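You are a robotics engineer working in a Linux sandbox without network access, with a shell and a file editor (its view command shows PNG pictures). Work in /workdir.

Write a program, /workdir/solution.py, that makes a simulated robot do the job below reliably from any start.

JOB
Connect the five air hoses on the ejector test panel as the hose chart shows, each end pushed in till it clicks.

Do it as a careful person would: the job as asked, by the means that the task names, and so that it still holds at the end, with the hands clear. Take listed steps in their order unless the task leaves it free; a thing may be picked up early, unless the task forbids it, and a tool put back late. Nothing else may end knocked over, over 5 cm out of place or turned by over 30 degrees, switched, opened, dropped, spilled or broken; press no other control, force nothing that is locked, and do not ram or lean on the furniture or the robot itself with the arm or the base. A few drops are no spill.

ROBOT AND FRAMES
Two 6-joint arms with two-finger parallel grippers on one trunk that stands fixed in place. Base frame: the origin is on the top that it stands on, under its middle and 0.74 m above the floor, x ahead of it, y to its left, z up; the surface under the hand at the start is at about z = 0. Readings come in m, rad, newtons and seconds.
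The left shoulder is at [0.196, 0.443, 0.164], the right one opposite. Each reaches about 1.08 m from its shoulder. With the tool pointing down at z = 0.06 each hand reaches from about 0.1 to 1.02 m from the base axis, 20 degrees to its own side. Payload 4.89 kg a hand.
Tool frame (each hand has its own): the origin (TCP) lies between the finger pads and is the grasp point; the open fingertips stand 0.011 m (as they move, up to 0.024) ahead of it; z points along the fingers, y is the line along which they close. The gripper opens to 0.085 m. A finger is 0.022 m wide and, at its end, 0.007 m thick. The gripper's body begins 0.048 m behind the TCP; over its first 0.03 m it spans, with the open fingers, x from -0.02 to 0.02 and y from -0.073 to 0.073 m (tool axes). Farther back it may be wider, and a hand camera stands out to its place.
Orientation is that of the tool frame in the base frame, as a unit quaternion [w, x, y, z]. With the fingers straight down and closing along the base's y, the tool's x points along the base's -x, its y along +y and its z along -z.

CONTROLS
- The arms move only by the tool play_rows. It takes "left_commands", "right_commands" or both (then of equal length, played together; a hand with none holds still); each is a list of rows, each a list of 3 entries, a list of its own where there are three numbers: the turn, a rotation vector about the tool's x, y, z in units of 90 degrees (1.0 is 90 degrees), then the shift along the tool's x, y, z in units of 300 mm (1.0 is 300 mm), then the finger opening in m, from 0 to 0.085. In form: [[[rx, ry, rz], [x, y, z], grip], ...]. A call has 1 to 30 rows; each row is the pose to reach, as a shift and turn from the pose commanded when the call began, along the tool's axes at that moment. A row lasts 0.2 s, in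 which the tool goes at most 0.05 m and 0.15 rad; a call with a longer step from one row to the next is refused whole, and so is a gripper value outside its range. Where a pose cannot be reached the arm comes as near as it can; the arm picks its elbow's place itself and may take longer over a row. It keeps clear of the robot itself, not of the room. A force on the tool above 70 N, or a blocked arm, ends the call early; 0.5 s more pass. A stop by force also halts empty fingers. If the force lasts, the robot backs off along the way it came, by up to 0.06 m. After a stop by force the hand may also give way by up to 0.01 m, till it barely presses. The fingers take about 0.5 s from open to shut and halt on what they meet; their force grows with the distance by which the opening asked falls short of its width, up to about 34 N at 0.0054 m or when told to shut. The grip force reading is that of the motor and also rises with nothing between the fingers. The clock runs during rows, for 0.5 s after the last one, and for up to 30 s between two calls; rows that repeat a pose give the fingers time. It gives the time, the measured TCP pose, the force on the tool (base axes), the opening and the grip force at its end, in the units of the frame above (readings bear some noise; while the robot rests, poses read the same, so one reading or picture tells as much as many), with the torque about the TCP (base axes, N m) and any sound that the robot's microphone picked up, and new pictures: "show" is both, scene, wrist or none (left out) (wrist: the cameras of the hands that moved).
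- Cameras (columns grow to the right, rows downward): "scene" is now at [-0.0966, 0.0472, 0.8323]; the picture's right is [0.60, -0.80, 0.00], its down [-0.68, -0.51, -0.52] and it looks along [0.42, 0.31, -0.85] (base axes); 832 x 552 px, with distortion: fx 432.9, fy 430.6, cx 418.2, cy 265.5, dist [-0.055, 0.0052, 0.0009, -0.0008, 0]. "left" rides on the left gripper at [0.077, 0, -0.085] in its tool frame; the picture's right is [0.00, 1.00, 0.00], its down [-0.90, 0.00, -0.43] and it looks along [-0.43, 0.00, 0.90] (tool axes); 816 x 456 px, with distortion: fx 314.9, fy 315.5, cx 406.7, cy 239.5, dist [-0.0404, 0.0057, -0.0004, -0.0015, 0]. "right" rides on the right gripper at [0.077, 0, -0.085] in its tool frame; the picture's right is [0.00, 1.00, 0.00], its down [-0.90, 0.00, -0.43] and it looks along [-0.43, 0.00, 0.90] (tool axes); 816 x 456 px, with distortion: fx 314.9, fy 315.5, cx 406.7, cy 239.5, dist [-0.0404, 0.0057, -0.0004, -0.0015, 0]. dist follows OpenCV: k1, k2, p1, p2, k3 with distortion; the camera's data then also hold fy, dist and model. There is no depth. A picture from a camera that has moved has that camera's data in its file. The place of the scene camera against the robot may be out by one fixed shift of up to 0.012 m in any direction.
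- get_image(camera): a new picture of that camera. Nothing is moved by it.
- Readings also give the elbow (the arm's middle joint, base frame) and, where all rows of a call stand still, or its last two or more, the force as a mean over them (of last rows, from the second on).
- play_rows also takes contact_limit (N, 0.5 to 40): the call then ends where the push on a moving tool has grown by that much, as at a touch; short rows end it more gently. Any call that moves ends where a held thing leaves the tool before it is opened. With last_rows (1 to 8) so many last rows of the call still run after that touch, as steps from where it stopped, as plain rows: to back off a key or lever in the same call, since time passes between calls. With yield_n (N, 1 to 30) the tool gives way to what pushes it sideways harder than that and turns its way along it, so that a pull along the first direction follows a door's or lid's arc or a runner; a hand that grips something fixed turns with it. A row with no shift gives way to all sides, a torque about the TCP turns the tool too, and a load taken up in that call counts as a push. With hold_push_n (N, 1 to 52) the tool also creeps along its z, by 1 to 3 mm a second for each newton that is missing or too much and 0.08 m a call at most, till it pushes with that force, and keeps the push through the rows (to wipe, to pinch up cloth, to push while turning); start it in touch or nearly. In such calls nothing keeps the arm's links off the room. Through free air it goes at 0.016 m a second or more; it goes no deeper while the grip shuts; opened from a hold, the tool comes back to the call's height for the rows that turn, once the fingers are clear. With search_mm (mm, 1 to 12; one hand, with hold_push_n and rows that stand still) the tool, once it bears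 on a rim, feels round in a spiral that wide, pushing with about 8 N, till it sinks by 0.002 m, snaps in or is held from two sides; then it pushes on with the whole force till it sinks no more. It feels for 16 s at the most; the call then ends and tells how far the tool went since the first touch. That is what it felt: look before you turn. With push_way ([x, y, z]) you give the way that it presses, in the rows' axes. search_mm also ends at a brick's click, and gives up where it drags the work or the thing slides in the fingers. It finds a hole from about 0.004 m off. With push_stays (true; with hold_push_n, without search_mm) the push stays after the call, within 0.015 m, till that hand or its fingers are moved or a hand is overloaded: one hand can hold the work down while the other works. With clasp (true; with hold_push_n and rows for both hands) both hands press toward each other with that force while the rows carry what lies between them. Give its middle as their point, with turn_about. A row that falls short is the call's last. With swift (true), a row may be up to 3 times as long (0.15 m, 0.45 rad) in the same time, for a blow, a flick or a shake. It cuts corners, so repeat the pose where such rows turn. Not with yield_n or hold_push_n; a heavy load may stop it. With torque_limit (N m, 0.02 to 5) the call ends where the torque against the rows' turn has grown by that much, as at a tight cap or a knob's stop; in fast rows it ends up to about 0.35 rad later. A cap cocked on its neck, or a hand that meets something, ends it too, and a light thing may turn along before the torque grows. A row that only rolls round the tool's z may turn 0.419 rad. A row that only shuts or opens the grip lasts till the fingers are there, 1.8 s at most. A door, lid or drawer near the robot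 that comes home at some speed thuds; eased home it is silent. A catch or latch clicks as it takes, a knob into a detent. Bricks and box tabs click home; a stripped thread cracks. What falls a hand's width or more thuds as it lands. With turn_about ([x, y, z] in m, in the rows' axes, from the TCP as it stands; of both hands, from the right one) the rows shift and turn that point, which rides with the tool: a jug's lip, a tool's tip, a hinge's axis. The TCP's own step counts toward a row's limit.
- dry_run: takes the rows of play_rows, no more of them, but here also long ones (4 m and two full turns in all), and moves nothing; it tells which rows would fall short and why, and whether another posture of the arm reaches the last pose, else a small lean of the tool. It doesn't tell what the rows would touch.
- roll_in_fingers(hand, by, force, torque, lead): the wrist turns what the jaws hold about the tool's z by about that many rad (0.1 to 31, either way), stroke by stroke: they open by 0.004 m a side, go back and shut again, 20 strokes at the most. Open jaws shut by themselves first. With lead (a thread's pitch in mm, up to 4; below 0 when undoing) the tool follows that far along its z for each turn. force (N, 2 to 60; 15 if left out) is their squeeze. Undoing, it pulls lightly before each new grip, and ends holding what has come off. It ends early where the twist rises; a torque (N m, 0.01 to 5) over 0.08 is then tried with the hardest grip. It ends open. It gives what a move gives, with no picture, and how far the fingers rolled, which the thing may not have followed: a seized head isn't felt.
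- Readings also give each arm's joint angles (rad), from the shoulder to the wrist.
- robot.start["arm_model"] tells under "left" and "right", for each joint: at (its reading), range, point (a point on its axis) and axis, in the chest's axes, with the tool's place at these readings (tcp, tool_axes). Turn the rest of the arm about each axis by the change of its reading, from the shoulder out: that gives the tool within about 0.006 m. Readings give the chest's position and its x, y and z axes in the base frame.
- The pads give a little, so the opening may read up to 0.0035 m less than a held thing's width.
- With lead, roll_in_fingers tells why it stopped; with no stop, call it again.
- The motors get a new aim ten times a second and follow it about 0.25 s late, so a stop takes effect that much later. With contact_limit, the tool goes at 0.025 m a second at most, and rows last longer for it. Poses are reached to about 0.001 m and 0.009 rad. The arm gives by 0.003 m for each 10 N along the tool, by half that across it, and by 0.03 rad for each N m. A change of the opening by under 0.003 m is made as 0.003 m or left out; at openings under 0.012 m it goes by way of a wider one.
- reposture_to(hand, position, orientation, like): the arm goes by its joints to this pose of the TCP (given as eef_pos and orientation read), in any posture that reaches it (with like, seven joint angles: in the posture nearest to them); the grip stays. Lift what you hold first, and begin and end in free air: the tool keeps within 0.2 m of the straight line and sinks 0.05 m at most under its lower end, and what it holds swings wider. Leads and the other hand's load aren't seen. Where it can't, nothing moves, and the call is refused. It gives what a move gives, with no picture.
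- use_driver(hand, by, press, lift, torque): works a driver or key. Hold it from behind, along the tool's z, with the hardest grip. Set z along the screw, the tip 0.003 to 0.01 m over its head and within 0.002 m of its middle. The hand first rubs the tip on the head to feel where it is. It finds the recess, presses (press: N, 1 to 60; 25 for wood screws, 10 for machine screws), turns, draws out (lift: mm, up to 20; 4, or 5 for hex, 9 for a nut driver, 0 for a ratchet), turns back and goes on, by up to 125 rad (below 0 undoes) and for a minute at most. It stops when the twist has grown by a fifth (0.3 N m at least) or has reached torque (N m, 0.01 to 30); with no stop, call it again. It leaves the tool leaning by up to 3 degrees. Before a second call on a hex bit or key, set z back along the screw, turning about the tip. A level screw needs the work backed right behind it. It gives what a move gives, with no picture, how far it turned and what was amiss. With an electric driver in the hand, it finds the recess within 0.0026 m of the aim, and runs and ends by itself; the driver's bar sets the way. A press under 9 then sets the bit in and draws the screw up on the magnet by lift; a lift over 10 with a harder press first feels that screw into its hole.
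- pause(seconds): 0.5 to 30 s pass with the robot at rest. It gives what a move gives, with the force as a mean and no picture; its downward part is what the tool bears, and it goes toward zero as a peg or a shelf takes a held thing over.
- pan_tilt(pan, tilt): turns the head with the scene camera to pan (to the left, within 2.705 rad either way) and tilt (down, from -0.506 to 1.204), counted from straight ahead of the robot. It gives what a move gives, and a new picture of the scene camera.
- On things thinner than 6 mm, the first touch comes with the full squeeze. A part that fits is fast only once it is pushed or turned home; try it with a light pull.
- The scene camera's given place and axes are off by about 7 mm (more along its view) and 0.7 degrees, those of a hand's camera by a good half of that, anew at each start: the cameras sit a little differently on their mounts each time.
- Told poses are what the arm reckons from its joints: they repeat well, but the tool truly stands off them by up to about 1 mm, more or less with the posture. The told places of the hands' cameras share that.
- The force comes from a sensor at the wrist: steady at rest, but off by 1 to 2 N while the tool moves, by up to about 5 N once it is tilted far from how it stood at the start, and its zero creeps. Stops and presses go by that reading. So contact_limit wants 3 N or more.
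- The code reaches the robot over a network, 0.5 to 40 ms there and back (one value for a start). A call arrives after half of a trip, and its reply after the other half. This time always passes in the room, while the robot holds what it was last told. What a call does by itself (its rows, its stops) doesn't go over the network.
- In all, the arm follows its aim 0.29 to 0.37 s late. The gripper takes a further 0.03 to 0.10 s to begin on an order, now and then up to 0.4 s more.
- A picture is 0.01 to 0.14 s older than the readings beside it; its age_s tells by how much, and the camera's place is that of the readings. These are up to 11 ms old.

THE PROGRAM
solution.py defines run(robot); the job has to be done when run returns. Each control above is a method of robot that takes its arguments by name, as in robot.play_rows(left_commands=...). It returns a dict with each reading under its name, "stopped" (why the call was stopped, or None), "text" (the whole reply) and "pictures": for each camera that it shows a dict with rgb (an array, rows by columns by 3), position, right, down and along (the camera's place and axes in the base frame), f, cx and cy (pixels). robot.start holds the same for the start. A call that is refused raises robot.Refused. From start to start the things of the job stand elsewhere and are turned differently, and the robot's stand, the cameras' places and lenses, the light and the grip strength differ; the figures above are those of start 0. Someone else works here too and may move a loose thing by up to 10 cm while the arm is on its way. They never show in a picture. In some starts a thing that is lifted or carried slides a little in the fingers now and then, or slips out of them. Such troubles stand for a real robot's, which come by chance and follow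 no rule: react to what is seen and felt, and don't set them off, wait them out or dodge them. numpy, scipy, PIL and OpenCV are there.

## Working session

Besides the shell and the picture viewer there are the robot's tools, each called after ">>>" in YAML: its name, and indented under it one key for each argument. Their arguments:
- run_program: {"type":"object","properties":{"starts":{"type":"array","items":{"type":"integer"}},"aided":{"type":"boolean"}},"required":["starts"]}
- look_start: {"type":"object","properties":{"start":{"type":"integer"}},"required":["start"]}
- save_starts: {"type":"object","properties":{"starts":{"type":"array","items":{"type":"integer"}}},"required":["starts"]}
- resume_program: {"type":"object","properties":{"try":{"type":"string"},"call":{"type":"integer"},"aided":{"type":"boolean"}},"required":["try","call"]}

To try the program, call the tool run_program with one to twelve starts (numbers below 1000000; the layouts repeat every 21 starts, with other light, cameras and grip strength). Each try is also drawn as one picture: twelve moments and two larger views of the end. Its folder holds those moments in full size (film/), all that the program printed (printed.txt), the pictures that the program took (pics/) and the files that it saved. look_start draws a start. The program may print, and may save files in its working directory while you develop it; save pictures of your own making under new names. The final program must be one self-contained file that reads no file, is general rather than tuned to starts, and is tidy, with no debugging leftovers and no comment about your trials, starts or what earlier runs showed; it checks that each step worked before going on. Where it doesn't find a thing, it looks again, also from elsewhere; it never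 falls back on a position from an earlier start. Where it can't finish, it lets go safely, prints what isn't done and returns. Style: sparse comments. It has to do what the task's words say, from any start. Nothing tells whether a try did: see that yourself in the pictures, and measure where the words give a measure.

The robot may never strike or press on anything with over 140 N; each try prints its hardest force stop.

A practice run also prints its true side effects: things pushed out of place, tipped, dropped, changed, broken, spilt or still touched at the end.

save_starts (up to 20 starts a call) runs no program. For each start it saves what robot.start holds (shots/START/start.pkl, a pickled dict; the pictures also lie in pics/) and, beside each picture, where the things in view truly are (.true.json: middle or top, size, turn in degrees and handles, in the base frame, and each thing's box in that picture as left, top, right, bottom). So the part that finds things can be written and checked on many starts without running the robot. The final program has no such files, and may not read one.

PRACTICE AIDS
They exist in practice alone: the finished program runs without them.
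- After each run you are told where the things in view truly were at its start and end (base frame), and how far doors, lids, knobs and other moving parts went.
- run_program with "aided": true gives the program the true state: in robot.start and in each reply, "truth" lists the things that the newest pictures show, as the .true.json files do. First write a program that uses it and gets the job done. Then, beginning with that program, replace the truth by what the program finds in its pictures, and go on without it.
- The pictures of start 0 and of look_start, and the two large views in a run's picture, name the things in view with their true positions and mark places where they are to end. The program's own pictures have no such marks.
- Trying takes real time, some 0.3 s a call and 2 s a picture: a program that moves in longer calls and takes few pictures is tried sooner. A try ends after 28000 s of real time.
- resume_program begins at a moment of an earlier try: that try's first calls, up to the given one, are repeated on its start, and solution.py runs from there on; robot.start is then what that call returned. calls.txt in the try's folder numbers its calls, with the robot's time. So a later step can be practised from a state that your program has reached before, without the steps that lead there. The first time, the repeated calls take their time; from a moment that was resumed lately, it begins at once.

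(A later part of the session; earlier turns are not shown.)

```bash
cd /workdir && cat src/c_view.py src/d_find.py
```

```text
# ---------------------------------------------------------------- pictures

class View:
    def __init__(self, picture, mount, pose, opening):
        self.rgb, self.pose, self.opening = picture["rgb"], pose, opening
        self.told = (np.array(picture["position"], float), Rotation.from_matrix(
            np.array([picture["right"], picture["down"], picture["along"]], float).T).as_matrix())
        self.f = picture["f"]
        self.K = np.array([[self.f, 0, picture["cx"]], [0, picture["fy"], picture["cy"]], [0, 0, 1.0]])
        self.dist = np.array(picture["dist"], float)
        self.gray = cv2.GaussianBlur(self.rgb.astype(np.float32).mean(2), (0, 0), 0.6)
        self.masks = {}
        self.remount(mount)

    def remount(self, mount):
        p, R = self.told
        self.eye, self.R = p + R @ mount[:3], R @ rotation(mount[3:6])

    def depth(self, points):
        return (points - self.eye) @ self.R[:, 2]

    def project(self, points):
        c = (points - self.eye) @ self.R
        z = np.maximum(c[..., 2], 1e-3)
        x, y = np.clip(c[..., 0] / z, -2, 2), np.clip(c[..., 1] / z, -2, 2)
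        k1, k2, p1, p2, k3 = self.dist
        r2 = x * x + y * y
        radial = 1 + r2 * (k1 + r2 * (k2 + r2 * k3))
        u = x * radial + 2 * p1 * x * y + p2 * (r2 + 2 * x * x)
        v = y * radial + 2 * p2 * x * y + p1 * (r2 + 2 * y * y)
        return np.stack([self.K[0, 0] * u + self.K[0, 2], self.K[1, 1] * v + self.K[1, 2]], -1)

    def rays(self, pixels):
        flat = cv2.undistortPointsIter(np.asarray(pixels, float).reshape(-1, 1, 2), self.K, self.dist,
                                       None, None, (cv2.TERM_CRITERIA_COUNT, 20, 0)).reshape(-1, 2)
        return unit(np.c_[flat, np.ones(len(flat))] @ self.R.T)

    def hand(self):
        """The pixels that the hand covers."""
        p, R = self.pose
        balls = hand_balls(self.opening)
        shell = (balls[:, None, :3] + (1.15 * balls[:, None, 3:] + 0.001) * directions(40)) @ R.T + p
        covered = np.zeros(self.gray.shape, np.uint8)
        for side, first in ((-1, 12), (1, 19)):
            pad = list(np.flatnonzero(balls[:12, 1] * side > 0))
            for group in (pad, pad[2:] + [first, first + 1], [first + 1, first + 2, first + 3]):
                outline = cv2.convexHull(self.project(shell[group].reshape(-1, 3)).astype(np.int32))
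                cv2.fillConvexPoly(covered, outline, 1)
        return covered > 0

    def balanced(self):
        rgb = cv2.GaussianBlur(self.rgb.astype(np.float32), (0, 0), 0.6)
        lit = rgb[::4, ::4][self.gray[::4, ::4] > 0.8 * np.median(self.gray)] + 1
        return cv2.split(rgb / np.median(lit / lit.mean(1, keepdims=True), 0))

    def stain(self, colour):
        """A picture that is bright where this colour is."""
        r, g, b = self.balanced
        return (r + g) / 2 - b if colour == "yellow" else b - r if colour == "blue" else -self.gray

    def mask(self, colour):
        if colour not in self.masks:
            if colour == "black":
                matt = cv2.morphologyEx(self.gray, cv2.MORPH_OPEN, np.ones((3, 3)))
                around = cv2.morphologyEx(matt, cv2.MORPH_CLOSE, np.ones((55, 55)))
                found = (matt < 0.52 * np.minimum(around, 170)) & ~self.mask("blue") & ~self.mask("yellow")
            else:
                found = self.stain(colour) > (2 * self.gray + 20) * (0.15 if colour == "yellow" else 0.23)
            gloss = np.ones((5, 5) if colour == "black" else (3, 3))
            found = cv2.morphologyEx((found & ~self.hand).astype(np.uint8), cv2.MORPH_CLOSE, gloss)
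            self.masks[colour] = found > 0
        return self.masks[colour]

    def shows(self, colour, points):
        """1 where points have the colour, 0 where they have not, NaN where they are out of sight."""
        u, v = np.moveaxis(np.rint(self.project(points)).astype(int), -1, 0)
        rows, columns = self.gray.shape
        inside = (u >= 0) & (u < columns) & (v >= 0) & (v < rows) & (self.depth(points) > 0.02)
        u, v = u * inside, v * inside
        return np.where(inside & ~self.hand[v, u], self.mask(colour)[v, u], np.nan)


def sample(image, pixels, beyond=np.nan):
    return ndimage.map_coordinates(image, [pixels[..., 1], pixels[..., 0]], order=1, cval=beyond)


def circle(radius, n=16):
    return radius * heading(np.arange(n) * 2 * np.pi / n)


def directions(n):
    z = (2 * np.arange(n) + 1) / n - 1
    return heading(np.arange(n) * 2.39996) * np.sqrt(1 - z * z)[:, None] + UP * z[:, None]


def port_contrast(view, centres):
    """How much each place looks like a dark bore in a bright ring."""
    ring = sample(view.gray, view.project(centres[..., None, :] + circle(0.0055, 8)), 0.0)
    bore = sample(view.gray, view.project(centres[..., None, :] + circle(0.0012, 3)), 255.0)
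    low = np.sort(ring, -1)[..., 1]
    return np.clip((low - bore.mean(-1)) / (low + 20), 0, 0.4) / 0.4


def find_panel(view):
    """The room whose ports match the picture best, or None."""
    xs, ys = np.arange(0.12, 0.56, 0.001), np.arange(0.14, 0.72, 0.001)
    grid = np.stack(np.meshgrid(xs, ys, [0.0], indexing="ij"), -1)[:, :, 0]
    layers = {top: ndimage.gaussian_filter(ndimage.maximum_filter(port_contrast(view, grid + UP * top), 4), 1)
              for top in {p[2] for p in PORTS.values()}}
    best = (0.0, None)
    for yaw in np.arange(-0.3, 0.301, 0.0125):
        total = sum(ndimage.shift(layers[p[2]], -np.round((rotation(UP * yaw) @ p)[:2] / 0.001), order=0)
                    for p in PORTS.values())
        i, j = np.unravel_index(total.argmax(), total.shape)
        if total[i, j] > best[0]:
            best = (total[i, j], Room(grid[i, j], yaw))
    return best[1] if best[0] > 5 else None


def find_bore(view, centre, reach):
    """The pixel of the bore within reach of centre, or None."""
    offsets = np.arange(-reach, reach + 1e-6, 0.0005)
    near = centre + np.stack(np.meshgrid(offsets, offsets, [0.0]), -1).reshape(-1, 3)
    contrast = port_contrast(view, near)
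    if contrast.max() < 0.6:
        return None
    centre = near[contrast > 0.9 * contrast.max()].mean(0)
    radii, spokes = np.arange(0.001, 0.0056, 0.0001), circle(1.0, 24)
    for _ in range(3):
        profile = sample(view.gray, view.project(centre + spokes[:, None] * radii[:, None]))
        if np.isnan(profile).any():
            return None
        dark, bright = profile[:, :4].mean(), profile[:, -8:].mean(1, keepdims=True)
        edge = radii[0] + 0.0001 * np.clip(2.5 - 4 * (profile - dark) / np.maximum(bright - dark, 1), 0, 1).sum(1)
        shift = 2 * (spokes * edge[:, None]).mean(0)
        centre = centre + shift
    return view.project(centre) if np.std(edge - spokes @ shift) < 0.0003 else None


def calibrate(views, room):
    """Fits the camera's mount and the panel's place to the ports in all views."""
    x = np.r_[np.zeros(6), room.origin, room.yaw]
    for reach in (0.009, 0.003):
        seen = [(view, name, find_bore(view, room.port(name), reach)) for view in views for name in PORTS]
        seen = [s for s in seen if s[2] is not None]
        if len(seen) < 20:
            return None

        def misfit(x):
            trial = Room(x[6:9], x[9])
            for view in views:
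                view.remount(x[:6])
            errors = [view.project(trial.port(name)) - pixel for view, name, pixel in seen]
            return np.r_[np.concatenate(errors), x[:3] / 0.02, x[3:6] / 0.03]

        x = least_squares(misfit, x, loss="soft_l1", f_scale=0.4, x_scale=0.001).x
        error, room = np.median(np.abs(misfit(x))), Room(x[6:9], x[9])
    return (x[:6], room) if error < 0.8 else None


# ---------------------------------------------------------------- finding hoses

End = collections.namedtuple("End", "colour centre axis")
MIDDLE = (FRONT + REAR) / 2
PATCH = np.stack(np.meshgrid(*[np.arange(-0.036, 0.0361, 0.0015)] * 2), -1).reshape(-1, 2)
PATCH = PATCH[norm(PATCH) < 0.036]


def square_to(axis):
    u = across(np.eye(3)[np.abs(axis).argmin()], axis)
    return np.array([u, np.cross(axis, u)])


def blobs(view, colour):
    """Rays to the thick spots of a colour, with the depth that each would have as a sleeve."""
    thickness = cv2.distanceTransform(view.mask(colour).astype(np.uint8), cv2.DIST_L2, 5)
    peaks = np.argwhere((thickness >= ndimage.maximum_filter(thickness, 9)) & (thickness > 3.8) & (thickness < 30))
    taken, found = np.zeros(thickness.shape, bool), []
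    for v, u in sorted(peaks, key=lambda at: -thickness[at[0], at[1]]):
        if taken[v, u]:
            continue
        size = thickness[v, u]
        top, left = max(v - int(3.5 * size), 0), max(u - int(3.5 * size), 0)
        window = np.s_[top:v + int(3.5 * size) + 1, left:u + int(3.5 * size) + 1]
        labels = ndimage.label(thickness[window] > 0.72 * size, np.ones((3, 3)))[0]
        core = labels == labels[v - top, u - left]
        taken[window] |= core
        if core.sum() < 3 * size * size:
            row, column = ndimage.center_of_mass(core)
            found.append((view.rays([left + column, top + row])[0], view.f * SLEEVE_R / size))
    return found


@functools.cache
def stencils():
    """Parts of PATCH (sleeve, hose, around, ahead) for sleeves at 48 turns and 10 slants."""
    turn, slant = np.divmod(np.arange(480), 10)
    way = heading(turn * np.pi / 24)[:, :2]
    along, aside = way @ PATCH.T, (way[:, ::-1] * [1, -1]) @ PATCH.T
    short, steep = np.cos(slant * np.pi / 18)[:, None], np.sin(slant * np.pi / 18)[:, None]

    def rod(start, stop, radius):
        bulge = steep * np.sqrt(np.maximum(radius ** 2 - aside ** 2, 0))
        return ((np.abs(aside) < radius) & (along > (start - MIDDLE) * short - bulge)
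                & (along < (stop - MIDDLE) * short + bulge))

    body = rod(REAR - 0.002, FRONT + 0.002, 0.0082)
    return np.array([rod(REAR + 0.002, FRONT - 0.001, 0.0056), rod(FERRULE - 0.012, FERRULE - 0.002, 0.0025),
                     rod(REAR - 0.005, TIP + 0.003, 0.0125) & ~body & ~rod(-0.06, REAR, 0.0055),
                     rod(FRONT, TIP + 0.012, 0.003) & ~body], np.float32)


def likeness(view, colour, middle, trial_axes):
    """For each axis, how much the picture looks like a sleeve there; NaN if it is out of sight."""
    ray = unit(middle - view.eye)
    plane, parts = square_to(ray), stencils()
    shown = view.shows(colour, middle + PATCH @ plane).astype(np.float32)
    seen = parts @ np.isfinite(shown).astype(np.float32)
    score = np.array([0.8, 0.2, -1.2, -0.2]) @ (parts @ np.nan_to_num(shown) / np.maximum(seen, 3))
    score[seen[0] < 0.6 * parts[0].sum(1)] = np.nan
    turn = np.rint(azimuth(trial_axes @ plane.T) * 24 / np.pi) % 48
    slant = np.rint(np.arcsin(np.minimum(np.abs(trial_axes @ ray), 1)) * 18 / np.pi)
    return score[(10 * turn + slant).astype(int)]


def outline(view, centre, axis):
    """Points of a sleeve (along, across, across) on its outline in the picture, with their normals."""
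    ring = circle(1.0, 32)[:, :2]
    body = np.concatenate([np.c_[np.full(32, s), ring * r] for s, r in (
        (FRONT, SLEEVE_R - 0.0006), (FRONT - 0.0006, SLEEVE_R), (CHAMFER, SLEEVE_R), (REAR, 0.0048))])
    frame = np.vstack([axis, square_to(axis)])
    pixels = view.project(centre + body @ frame)
    hull = cv2.convexHull(pixels.astype(np.float32), returnPoints=False)[:, 0]
    edges = np.roll(pixels[hull], -1, 0) - pixels[hull]
    run = np.r_[0, np.cumsum(norm(edges))]
    spots = np.arange(0, run[-1], max(run[-1] / 70, 1.0))
    k = np.searchsorted(run, spots, "right") - 1
    t = ((spots - run[k]) / norm(edges)[k])[:, None]
    points = body[hull[k]] * (1 - t) + body[np.roll(hull, -1)[k]] * t
    normals = unit(edges[k][:, ::-1] * [1, -1])
    at = view.project(centre + points @ frame)
    normals *= np.sign(dot(normals, at - pixels.mean(0)))[:, None]
    scale = view.f / view.depth(centre)
    tip, front, rear, tail = view.project(centre + np.outer([TIP, FRONT, REAR, FERRULE - 0.01], axis))
    clear = (to_segment(at, tip, front) > 0.0034 * scale) & (to_segment(at, rear, tail) > 0.005 * scale)
    return points[clear] @ frame, normals[clear]


def fit_end(views, end):
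    """Fits a sleeve's outline to the pictures; also gives the share of it that each one confirms."""
    centre, axis = end.centre, end.axis
    stains = [view.stain(end.colour) for view in views]
    for reach in (0.003, 0.002, 0.0015, 0.001, 0.001):
        tilts, slopes, errors, weights, owners = square_to(axis), [], [], [], []
        for index, (view, stain) in enumerate(zip(views, stains)):
            points, normals = outline(view, centre, axis)
            seen = ~np.isnan(view.shows(end.colour, centre + points))
            points, normals = points[seen], normals[seen]
            pixels, scale = view.project(centre + points), view.f / view.depth(centre)
            steps = np.linspace(-1, 1, 31) * max(reach * scale, 2.0)
            probes = pixels[:, None] + normals[:, None] * steps[:, None]
            drop = np.nan_to_num(sample(stain, probes - 0.6 * normals[:, None])
                                 - sample(stain, probes + 0.6 * normals[:, None]))
            peak = drop.max(1, initial=0)
            top = np.maximum(drop - 0.75 * peak[:, None], 0) + 1e-9
            moves = [np.broadcast_to(e, points.shape) for e in np.eye(3)] + [np.cross(t, points) for t in tilts]
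            shifts = [dot(view.project(centre + points + 1e-4 * m) - pixels, normals) / 1e-4 for m in moves]
            slopes.append(np.stack(shifts + [np.full(len(points), k == index) for k in range(len(views))], -1))
            errors.append(top @ steps / top.sum(1))
            weights.append(np.clip(peak / 8 - 0.5, 0, 1))
            owners.append(np.full(len(points), index))
        J, e, w, owners = (np.concatenate(v) for v in (slopes, errors, weights, owners))
        # The unknowns: a shift, a tilt, and how far each picture's blur swells the outline.
        prior = np.diag(np.r_[np.full(3, 1e5), np.full(2, 10.0), np.full(len(views), 1.0)])
        x = np.zeros(len(prior))
        for softness in (3.0, 1.5, 0.8, 0.5, 0.5):
            robust = w / (1 + ((e - J @ x) / softness) ** 2) ** 2
            x = np.linalg.solve((J.T * robust) @ J + prior, (J.T * robust) @ e)
        centre, axis = centre + x[:3], rotation(x[3:5] @ tilts) @ axis
    agrees = (np.abs(e - J @ x) < 0.6) & (w > 0.5) & (np.abs(x[5 + owners]) < 1.3)
    return End(end.colour, centre, axis), [agrees[owners == i].sum() / max((owners == i).sum(), 25)
                                           for i in range(len(views))]


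def judge(views, end):
    middle = end.centre + MIDDLE * end.axis
    return np.array([likeness(view, end.colour, middle, end.axis[None])[0] for view in views])


def has_metal(view, end):
    """Whether the ferrule or the stem shows bright beside a black sleeve."""
    def gray(places):
        points = end.centre + np.outer(places, end.axis)[:, None] + circle(0.0015, 5)[:, :2] @ square_to(end.axis)
        return sample(view.gray, view.project(points), 0.0)

    dark = np.median(gray(np.linspace(CHAMFER, FRONT, 9)))
    return max(gray([-0.021, -0.023]).max(), gray([0.012, 0.015]).max()) > 1.5 * dark + 35


def guess_sleeves(views, colour, room):
    """Places, best first, where a thick spot in one view meets the same colour in the others."""
    guesses, disc = [], PATCH[norm(PATCH) < 0.0065]
    for view in views:
        for ray, depth in blobs(view, colour):
            points = view.eye + np.outer(np.arange(0.65 * depth, 1.7 * depth, 0.002) / (ray @ view.R[:, 2]), ray)
            possible = ((points[:, 2] > 0.001) & (points[:, 2] < 0.25) & (room.to_panel(points, plugs=False) > 0.002)
                        & (room.to_walls(points) > -0.03) & (norm((points - BASE)[:, :2]) > 0.075))
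            support = np.zeros(len(points))
            for other in views:
                toward = unit(points[len(points) // 2] - other.eye)
                if toward @ ray < 0.99 and possible.any():
                    support += np.nan_to_num(other.shows(colour, points[:, None] + disc @ square_to(toward))).mean(1)
            smooth = ndimage.gaussian_filter1d(support, 1.5) * possible
            peaks = np.flatnonzero((smooth >= ndimage.maximum_filter1d(smooth, 15)) & (support > 0.65) & possible)
            guesses += [(smooth[k], points[k]) for k in peaks]
    return [place for _, place in sorted(guesses, key=lambda guess: -guess[0])]


def find_ends(views, colour, room):
    """The hose ends that at least two of the views show."""
    trial_axes, tried, ends = directions(400), [], []
    for middle in guess_sleeves(views, colour, room):
        if any(norm(middle - e.centre) < 0.016 for e in ends) or any(norm(middle - m) < 0.003 for m in tried):
            continue
        tried.append(middle)
        scores = np.array([likeness(view, colour, middle, trial_axes) for view in views])
        best = np.maximum(np.nan_to_num(scores) - 0.25, 0).sum(0).argmax()
        witnesses = [view for view, score in zip(views, scores[:, best]) if score > 0.35]
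        if len(witnesses) < 2:
            continue
        end, shares = fit_end(witnesses, End(colour, middle - MIDDLE * trial_axes[best], trial_axes[best]))
        scores = judge(views, end)
        flipped = End(colour, end.centre + 2 * MIDDLE * end.axis, -end.axis)
        if np.nansum(judge(witnesses, flipped)) > np.nansum(judge(witnesses, end)):
            end, shares = fit_end(witnesses, flipped)
            scores = judge(views, end)
        if (sorted(shares)[-2] > 0.65 and (scores > 0.6).sum() >= max(2, (scores < 0.2).sum())
                and all(norm(end.centre - e.centre) > 0.011 for e in ends)
                and room.to_panel(end.centre, plugs=False) > 0.004
                and (colour != "black" or sum(has_metal(view, end) for view in witnesses) >= 2)):
            ends.append(end)
    return ends


def arch(one, other, n=24):
    """The line that a hose would take between two ends."""
    a, b = one.centre + FERRULE * one.axis, other.centre + FERRULE * other.axis
    t = np.linspace(0, 1, 200)[:, None]
    for pull in np.arange(0.03, 0.2, 0.005):
        curve = ((1 - t) ** 3 * a + 3 * t * (1 - t) ** 2 * (a - pull * one.axis)
                 + 3 * t * t * (1 - t) * (b - pull * other.axis) + t ** 3 * b)
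        run = np.r_[0, np.cumsum(norm(np.diff(curve, axis=0)))]
        if run[-1] > HOSE_LENGTH:
            break
    return curve[np.searchsorted(run, np.linspace(0, 0.999 * run[-1], n))]


def trace(views, root, room):
    """Follows a hose from one end; gives its line, its other end and the share that the pictures confirm."""
    masks = [view.mask(root.colour) for view in views]
    fields = [ndimage.gaussian_filter(ndimage.distance_transform_edt(mask) - ndimage.distance_transform_edt(~mask), 0.7)
              for mask in masks]

    def strays(points, radius):
        inside = np.array([np.where(np.isnan(view.shows(root.colour, points)), np.nan,
                                    sample(field, view.project(points)) * view.depth(points) / view.f)
                           for view, field in zip(views, fields)])
        return np.where(inside > radius + 0.005, np.nan, np.clip(radius - inside, 0, 0.005))

    bends = np.vstack([0 * UP, 0.13 * directions(14), 0.3 * directions(22), 0.55 * directions(22)])
    radii = [HOSE_R] * 24 + [0.004, SLEEVE_R, 0.004]
    lines, ways, costs = (root.centre + FERRULE * root.axis)[None, None], -root.axis[None], np.zeros(1)
    for radius in radii:
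        turned = unit(ways[:, None] + bends)
        points = lines[:, -1:] + HOSE_LENGTH / 24 * turned
        stiffness, weight = (60, 1) if radius == HOSE_R else (200, 2)
        total = costs[:, None] + stiffness * (1 - dot(turned, ways[:, None])) + weight * (
            np.nan_to_num(strays(points, radius), nan=0.0024) ** 2 / 0.0022 ** 2).sum(0)
        total += 3 * (np.minimum(points[..., 2], room.to_panel(points, plugs=False)) < 0)
        order = np.argsort(total, axis=None)[:6000]
        cells = np.rint(np.c_[points.reshape(-1, 3)[order] / 0.002, turned.reshape(-1, 3)[order] / 0.25])
        keep = order[np.sort(np.unique(cells, axis=0, return_index=True)[1])[:500]]
        parent, bend = np.divmod(keep, len(bends))
        lines = np.concatenate([lines[parent], points[parent, bend][:, None]], 1)
        ways, costs = turned[parent, bend], total[parent, bend]
    best = lines[0]
    axis = unit(best[-1] - best[-4])
    confirmed = (strays(best[1:], np.array(radii)) < 0.003).sum(0) >= 2
    fine = np.stack([np.interp(np.linspace(0, 24, 73), np.arange(25), v) for v in best[:25].T], -1)
    return fine, End(root.colour, best[-4] - FERRULE * axis, axis), confirmed.mean()


def lying_hoses(views, room):
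    """Points of the table that hoses cover."""
    grid = np.stack(np.meshgrid(np.arange(-0.38, 0.36, 0.002), np.arange(-0.49, 0.4, 0.002), [0.004]), -1)
    points = room.place(grid.reshape(-1, 3))
    points = points[(room.to_panel(points) > 0) & (room.to_walls(points) > 0)]
    covered = np.zeros(len(points), bool)
    for colour in ("yellow", "blue", "black"):
        shown = np.array([view.shows(colour, points) for view in views])
        covered |= (shown == 1).sum(0) >= np.maximum(2, 2 * (shown == 0).sum(0) + 1)
    return points[covered]
```

```bash
cd /workdir && cat src/e_plan.py
```

```text
# ---------------------------------------------------------------- planning

# How an end lies in the hand: its centre in the tool's frame, and its lean from the tool's z.
Hold = collections.namedtuple("Hold", "centre lean")
Grip = collections.namedtuple("Grip", "cost p R back opening hold roll depth skew")
LEANS, DEPTHS = (0.61, 0.785, 0.96), (0.0095, 0.0076, 0.0057)
LOOSE, STANDOFF = 0.026, 0.035
AZIMUTHS = np.arange(36) * np.pi / 18 - np.pi
JOINT_WEIGHTS = np.array([1.5, 1.5, 1.0, 1.0, 1.0, 0.6])


def tool_axes(axis, side, lean):
    """The hand leans from a sleeve's axis toward side."""
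    c, s = np.cos(lean)[..., None], np.sin(lean)[..., None]
    return axes(axis * s + side * c, axis * c - side * s)


def held_axis(hold):
    return np.array([np.sin(hold.lean), 0, np.cos(hold.lean)])


def upright(hold, tip, way):
    """The tool pose that stands a held end on tip, with the hand leaning toward azimuth way."""
    side = heading(np.asarray(way, float))
    R = tool_axes(np.broadcast_to(-UP, side.shape), side, np.float64(hold.lean))
    return tip + TIP * UP - R @ hold.centre, R


def plugged_end(room, port, colour):
    return End(colour, room.port(port) + (TIP - HOME_DEPTH) * UP, -UP)


def grip_pose(end, side, lean, depth, skew):
    """The tool pose whose lower pad corners reach depth past the sleeve's axis."""
    lean, depth, skew = np.asarray(lean), np.asarray(depth), np.asarray(skew)
    side = across(side, end.axis)
    axis = end.axis * np.cos(skew)[..., None] + np.cross(side, end.axis) * np.sin(skew)[..., None]
    R = tool_axes(axis, side, lean)
    corner = FRONT - 0.0005 - 2 * FINGER_HALF * np.sin(lean) - MIDDLE
    p = end.centre + MIDDLE * end.axis + axis * corner[..., None] - side * depth[..., None]
    p = p - R @ [-FINGER_HALF, 0, FINGERTIP]
    return p, R, ((end.centre + MIDDLE * (end.axis - axis) - p)[..., None, :] @ R)[..., 0, :]


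def tightness(spare):
    return np.where(spare < 0, np.inf, np.maximum(1 - spare / 0.012, 0) ** 2)


def grips(room, end, hoses):
    """The ways to take an end, cheapest first."""
    top = across(UP + [1e-3, 0, 0], end.axis)
    flat = abs(end.axis[2]) < 0.3
    found = []
    for skew in (0.0, 0.2, -0.2, 0.4, -0.4, 0.6, -0.6) if flat else (0.0,):
        roll, lean, depth, steep = (v.ravel() for v in np.meshgrid(
            [0.0] if skew else np.arange(24) * np.pi / 12, LEANS, DEPTHS, [0.0, 0.7]))
        side = top * np.cos(roll)[:, None] + np.cross(end.axis, top) * np.sin(roll)[:, None]
        p, R, centre = grip_pose(end, side, lean, depth, np.full(len(roll), skew))
        back = side * np.cos(steep)[:, None] - end.axis * np.sin(steep)[:, None]
        opening = LOOSE + 0.028 * abs(np.tan(skew))
        cost = 4 * abs(skew) + 150 * (DEPTHS[0] - depth) + 0.8 * (lean - LEANS[0]) + 0.3 * steep
        for away in (0, 0.45 * STANDOFF, STANDOFF):
            ok = np.isfinite(cost)
            q = inverse(p[ok] + away * back[ok], R[ok])
            cost[ok] += 0.5 * tightness(room.clearance(q, opening)) + 120 * room.brushing(q, opening, hoses)
        found += [Grip(cost[k], p[k], R[k], back[k], opening, Hold(centre[k], lean[k]), side[k], depth[k], skew)
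                  for k in np.flatnonzero(np.isfinite(cost))]
    return sorted(found, key=lambda grip: grip.cost)


def posture_cost(room, q, opening, hoses):
    return 0.5 * tightness(room.clearance(q, opening)) + 2500 * room.brushing(q, opening, hoses) ** 2


def seat_costs(room, port, hold, hoses):
    """The cost of pushing a held end into a port, for each of AZIMUTHS."""
    p, R = upright(hold, room.port(port) - HOME_DEPTH * UP, AZIMUTHS)
    return sum(weight * posture_cost(room, inverse(p + shift, R), LOOSE - 0.002, hoses) for shift, weight in (
        (0 * UP, 1.0), (0.03 * UP, 0.3), (0.06 * UP, 0.2), (0.03 * heading(AZIMUTHS) + 0.012 * UP, 0.5)))


def fence(room, root, tips, hoses):
    """How nearly a hose that arches from root to each of tips meets other hoses."""
    spokes = root + (tips - root)[..., None, :] * np.linspace(0.15, 1, 12)[:, None]
    flat = [points[points[:, 2] > 0.05] * [1, 1, 0] for points in hoses]
    return np.maximum(1 - room.to_hoses(spokes * [1, 1, 0], flat).min(-1) / 0.025, 0)


class Carry:
    """A map of the ways in which an upright end, whose fellow sits in first, can be brought over port."""

    def __init__(self, room, first, port, lean):
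        self.room, self.pivot = room, room.port(first)
        self.hoses = [points for name, points in room.hoses.items() if name != first]
        hold = Hold(grip_pose(End("", 0 * UP, -UP), [1.0, 0, 0], lean, DEPTHS[0], 0.0)[2], lean)
        offset = (room.port(port) - self.pivot)[:2]
        out, radius, way = np.meshgrid(azimuth(offset) + AZIMUTHS, norm(offset) + [-0.03, 0, 0.025, 0.05], AZIMUTHS,
                                       indexing="ij")
        tips = self.pivot * [1, 1, 0] + radius[..., None] * heading(out) + 0.085 * UP
        q = inverse(*upright(hold, tips, way))
        inward = np.abs(wrap(way - out))
        cost = (np.where(inward > 2.7, np.inf, 3 * np.maximum(inward - 1.6, 0) ** 2)
                + 8 * fence(room, self.pivot, tips[:, :, :1], self.hoses)
                + 800 * np.maximum(0.012 - room.to_panel(tips), 0))
        ok = np.isfinite(cost + q[..., 0])
        cost[ok] += posture_cost(room, q[ok], 0.014, self.hoses)
        cost[~ok] = np.inf
        # The swing round the pivot is unrolled to three quarters of a turn each way.
        steps = np.arange(-27, 28)
        nodes = np.arange(len(steps) * cost[0].size).reshape(len(steps), *cost[0].shape)
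        cost, self.q = cost[(steps + 18) % 36].ravel(), q[(steps + 18) % 36].reshape(-1, 6)
        self.out = np.repeat(azimuth(offset) + steps * np.pi / 18, nodes[0].size)
        edges = []
        for step in list(itertools.product((1, 0, -1), repeat=3))[:13]:
            a, b = (v[max(step[0], 0):, max(step[1], 0):4 + min(step[1], 0)].ravel()
                    for v in (nodes, np.roll(nodes, step, (0, 1, 2))))
            weight = norm(np.array(step)) * (0.03 + 0.08 * (cost[a] + cost[b]))
            edges.append(np.c_[a, b, weight][(weight < np.inf) & (np.abs(self.q[a] - self.q[b]).max(1) < 0.6)])
        a, b, weight = np.vstack(edges).T
        graph = coo_matrix((weight, (a.astype(int), b.astype(int))), (len(cost), len(cost)))
        seat = seat_costs(room, port, hold, self.hoses) + cost[nodes[27, 1]] * 0.5
        self.goals = nodes[27, 1][seat < np.inf]
        self.costs, self.toward = dijkstra(graph, False, self.goals, True)
        self.costs += seat[seat < np.inf, None]

    def entries(self, end, grip):
        """A few good (cost, joint angles after the lift, goal, node) for a grip."""
        q, out = inverse(grip.p + 0.02 * UP, grip.R), azimuth(end.centre - self.pivot)
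        nodes = np.flatnonzero((np.abs(wrap(self.out - out)) < 0.4) & np.isfinite(self.costs).any(0))
        if np.isnan(q).any() or not len(nodes):
            return []
        # A hose stays free of twist if its end turns twice as far as it swings.
        turn = (self.q[self.goals] - q) @ [-1, 0, 0, 0, 0, 1]
        swing = self.out[self.goals, None] - self.out[nodes] + wrap(self.out[nodes] - out)
        costs = (self.costs[:, nodes] + 0.12 * (turn[:, None] - 2 * swing) ** 2
                 + 0.25 * (np.abs(self.q[nodes] - q) ** 1.5) @ JOINT_WEIGHTS)
        return [(costs[:, k].min(), q, costs[:, k].argmin(), nodes[k]) for k in np.argsort(costs.min(0))[:18:6]]

    def lift_cost(self, q, node, hold):
        path = np.linspace(q, self.q[node], 12)
        p, R = forward(path)
        tips, ferrules = (p + R @ (hold.centre + s * held_axis(hold)) for s in (TIP, FERRULE))
        span = norm(ferrules - self.pivot - 0.034 * UP)
        return (posture_cost(self.room, path[1:], 0.014, self.hoses).max()
                + 300 * np.maximum(0.003 - np.minimum(self.room.to_panel(tips), tips[:, 2]), 0).max()
                + 300 * max(span.max() - max(span[0], 0.19), 0))

    def path(self, q, goal, node):
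        nodes = [node]
        while nodes[-1] != self.goals[goal]:
            nodes.append(self.toward[goal, nodes[-1]])
        return list(zip(*forward(np.vstack([np.linspace(q, self.q[node], 12)[:-1], self.q[nodes]]))))


def plan_second(room, end, carries, hoses, shunned=(), tries=40):
    """The cheapest (cost, grip, path) that brings a free end over its port, or None."""
    options, seen = [], set()
    for grip in grips(room, end, hoses):
        kind = (*np.round(grip.roll, 2), grip.hold.lean, grip.skew)
        if grip.hold.lean in carries and kind not in seen and len(seen) < tries:
            seen.add(kind)
            extra = grip.cost + 1.5 * sum(grip.roll @ roll > 0.85 for roll in shunned)
            options += [(cost + extra, grip, *rest) for cost, *rest in carries[grip.hold.lean].entries(end, grip)]
    best = (np.inf,)
    for cost, grip, q, goal, node in sorted(options, key=lambda option: option[0])[:tries]:
        if cost < best[0]:
            cost += carries[grip.hold.lean].lift_cost(q, node, grip.hold)
        if cost < best[0]:
            best = (cost, grip, carries[grip.hold.lean].path(q, goal, node))
    return best if best[0] < np.inf else None


def hanging_end(root, out):
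    """Where the free end comes to rest when the other one stands upright as root."""
    way = heading(np.float64(out))
    return End(root.colour, root.centre * [1, 1, 0] + 0.168 * way + 0.019 * UP, 0.5 * way - 0.866 * UP)


def hanging_hose(root, out):
    free = hanging_end(root, out)
    return np.vstack([arch(root, free, 60), free.centre + np.outer([REAR, MIDDLE, FRONT], free.axis)])


def landing_costs(room, colour, first, port):
    """For each of AZIMUTHS, the cost of going on from a hose that hangs that way out of first."""
    root, carries = plugged_end(room, first, colour), {LEANS[0]: Carry(room, first, port, LEANS[0])}
    others, costs = carries[LEANS[0]].hoses, []
    sweep = links(np.linspace([-1.7, 0, 2, 2, 1.6, 0], [0.4, 0, 2, 2, 1.6, 0], 8))
    for out in AZIMUTHS:
        free, hose = hanging_end(root, out), hanging_hose(root, out)
        cost = (2 * np.clip(1 - room.to_panel(hose[-12:] + 0.01 * UP).min() / 0.02, 0, 1.5)
                + 2 * np.clip(1 - room.to_walls(hose).min() / 0.04, 0, 2)
                + 2 * np.clip(0.3 - to_upper_arm(hose[20:], sweep).min() / 0.04, 0, 2)
                + 6 * fence(room, root.centre, free.centre, others))
        plan = plan_second(room, free, carries, others + [hose[:45]], tries=5) if cost < 7 else None
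        costs.append(cost + 0.7 * min(plan[0] if plan else 10, 10))
    return ndimage.gaussian_filter1d(np.array(costs), 1.2, mode="wrap")


def first_costs(room, colour, landings, hold, flop):
    """The cost of each (port, index in AZIMUTHS) for a first end whose hose flops by flop from straight ahead."""
    costs, outs, hoses = {}, AZIMUTHS + np.pi + flop, list(room.hoses.values())
    for port, landing in landings.items():
        root = plugged_end(room, port, colour)
        cost = seat_costs(room, port, hold, hoses) + np.interp(outs, AZIMUTHS, landing, period=2 * np.pi)
        hose = (hanging_hose(root, 0)[20::6] - root.centre) @ rotation(np.outer(outs, UP)).swapaxes(1, 2) + root.centre
        for height in (0, 0.1, 0.2):
            q = inverse(*upright(hold, room.port(port) + height * UP, AZIMUTHS))
            cost += posture_cost(room, q, 0.014, hoses) + 1.5 * np.clip(
                1 - to_upper_arm(hose + height * UP, links(np.nan_to_num(q))).min(1) / 0.04, 0, 2)
        costs.update({(port, k): cost[k] for k in np.flatnonzero(np.isfinite(cost))})
    return costs


def viewpoints(room, points, distance, count, near, floor, steepness=0.6, axis=None):
    """Tool poses near the joint angles given that see points from different sides."""
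    target, outward = points.mean(0), directions(260)
    outward = outward[outward[:, 2] > steepness]
    eyes = target + distance * outward
    lines = points[:, None] + unit(eyes[:, None] - points)[:, :, None] * np.linspace(0.008, 0.16, 16)[:, None]
    open_ = (np.minimum(room.to_panel(lines, plugs=False), room.to_walls(lines) + 0.025) > 0.002).all(-1)
    which, spin = np.divmod(np.arange(12 * len(eyes)), 12)
    p, R = camera_pose(eyes[which], target, heading(spin * np.pi / 6), above=0.22)
    seen = (points - eyes[which, None]) @ R @ rotation([0, -CAMERA_LEAN, 0])
    column, row = np.abs(seen[..., 1]) / seen[..., 2], -seen[..., 0] / seen[..., 2]
    framed = (seen[..., 2] > 0.05) & (column < 1.1) & (np.abs(row + 0.03) < 0.62) & (row < np.maximum(
        0.02, 0.7 * (column - 0.3)))
    q = inverse(p, R)
    cost = 5 * (1 - (framed & open_[which]).mean(1)) + 0.3 * np.abs(q - near) @ JOINT_WEIGHTS
    if axis is not None:
        cost += 2 * (outward[which] @ axis) ** 4 + 20 * np.maximum(
            0.008 - room.to_hoses(lines[:, :, 3:]).min((1, 2)), 0)[which]
    ok = np.flatnonzero(np.isfinite(cost) & (p[:, 2] > floor))
    ok = ok[room.clearance(q[ok], LOOSE) > 0.005]
    ok = ok[room.brushing(q[ok], LOOSE + 0.02, shoulder=False) == 0]
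    cost[ok] += 300 * room.shouldering(np.linspace(near[0], q[ok, 0], 8)).max(0)
    poses = []
    while len(ok) and len(poses) < count:
        k = ok[cost[ok].argmin()]
        poses.append((p[k], R[k]))
        apart = outward[which] @ outward[which[k]]
        cost += 0.25 * np.abs(q - q[k]) @ JOINT_WEIGHTS
        ok = ok[apart[ok] < np.cos(0.55)]
    return poses
```

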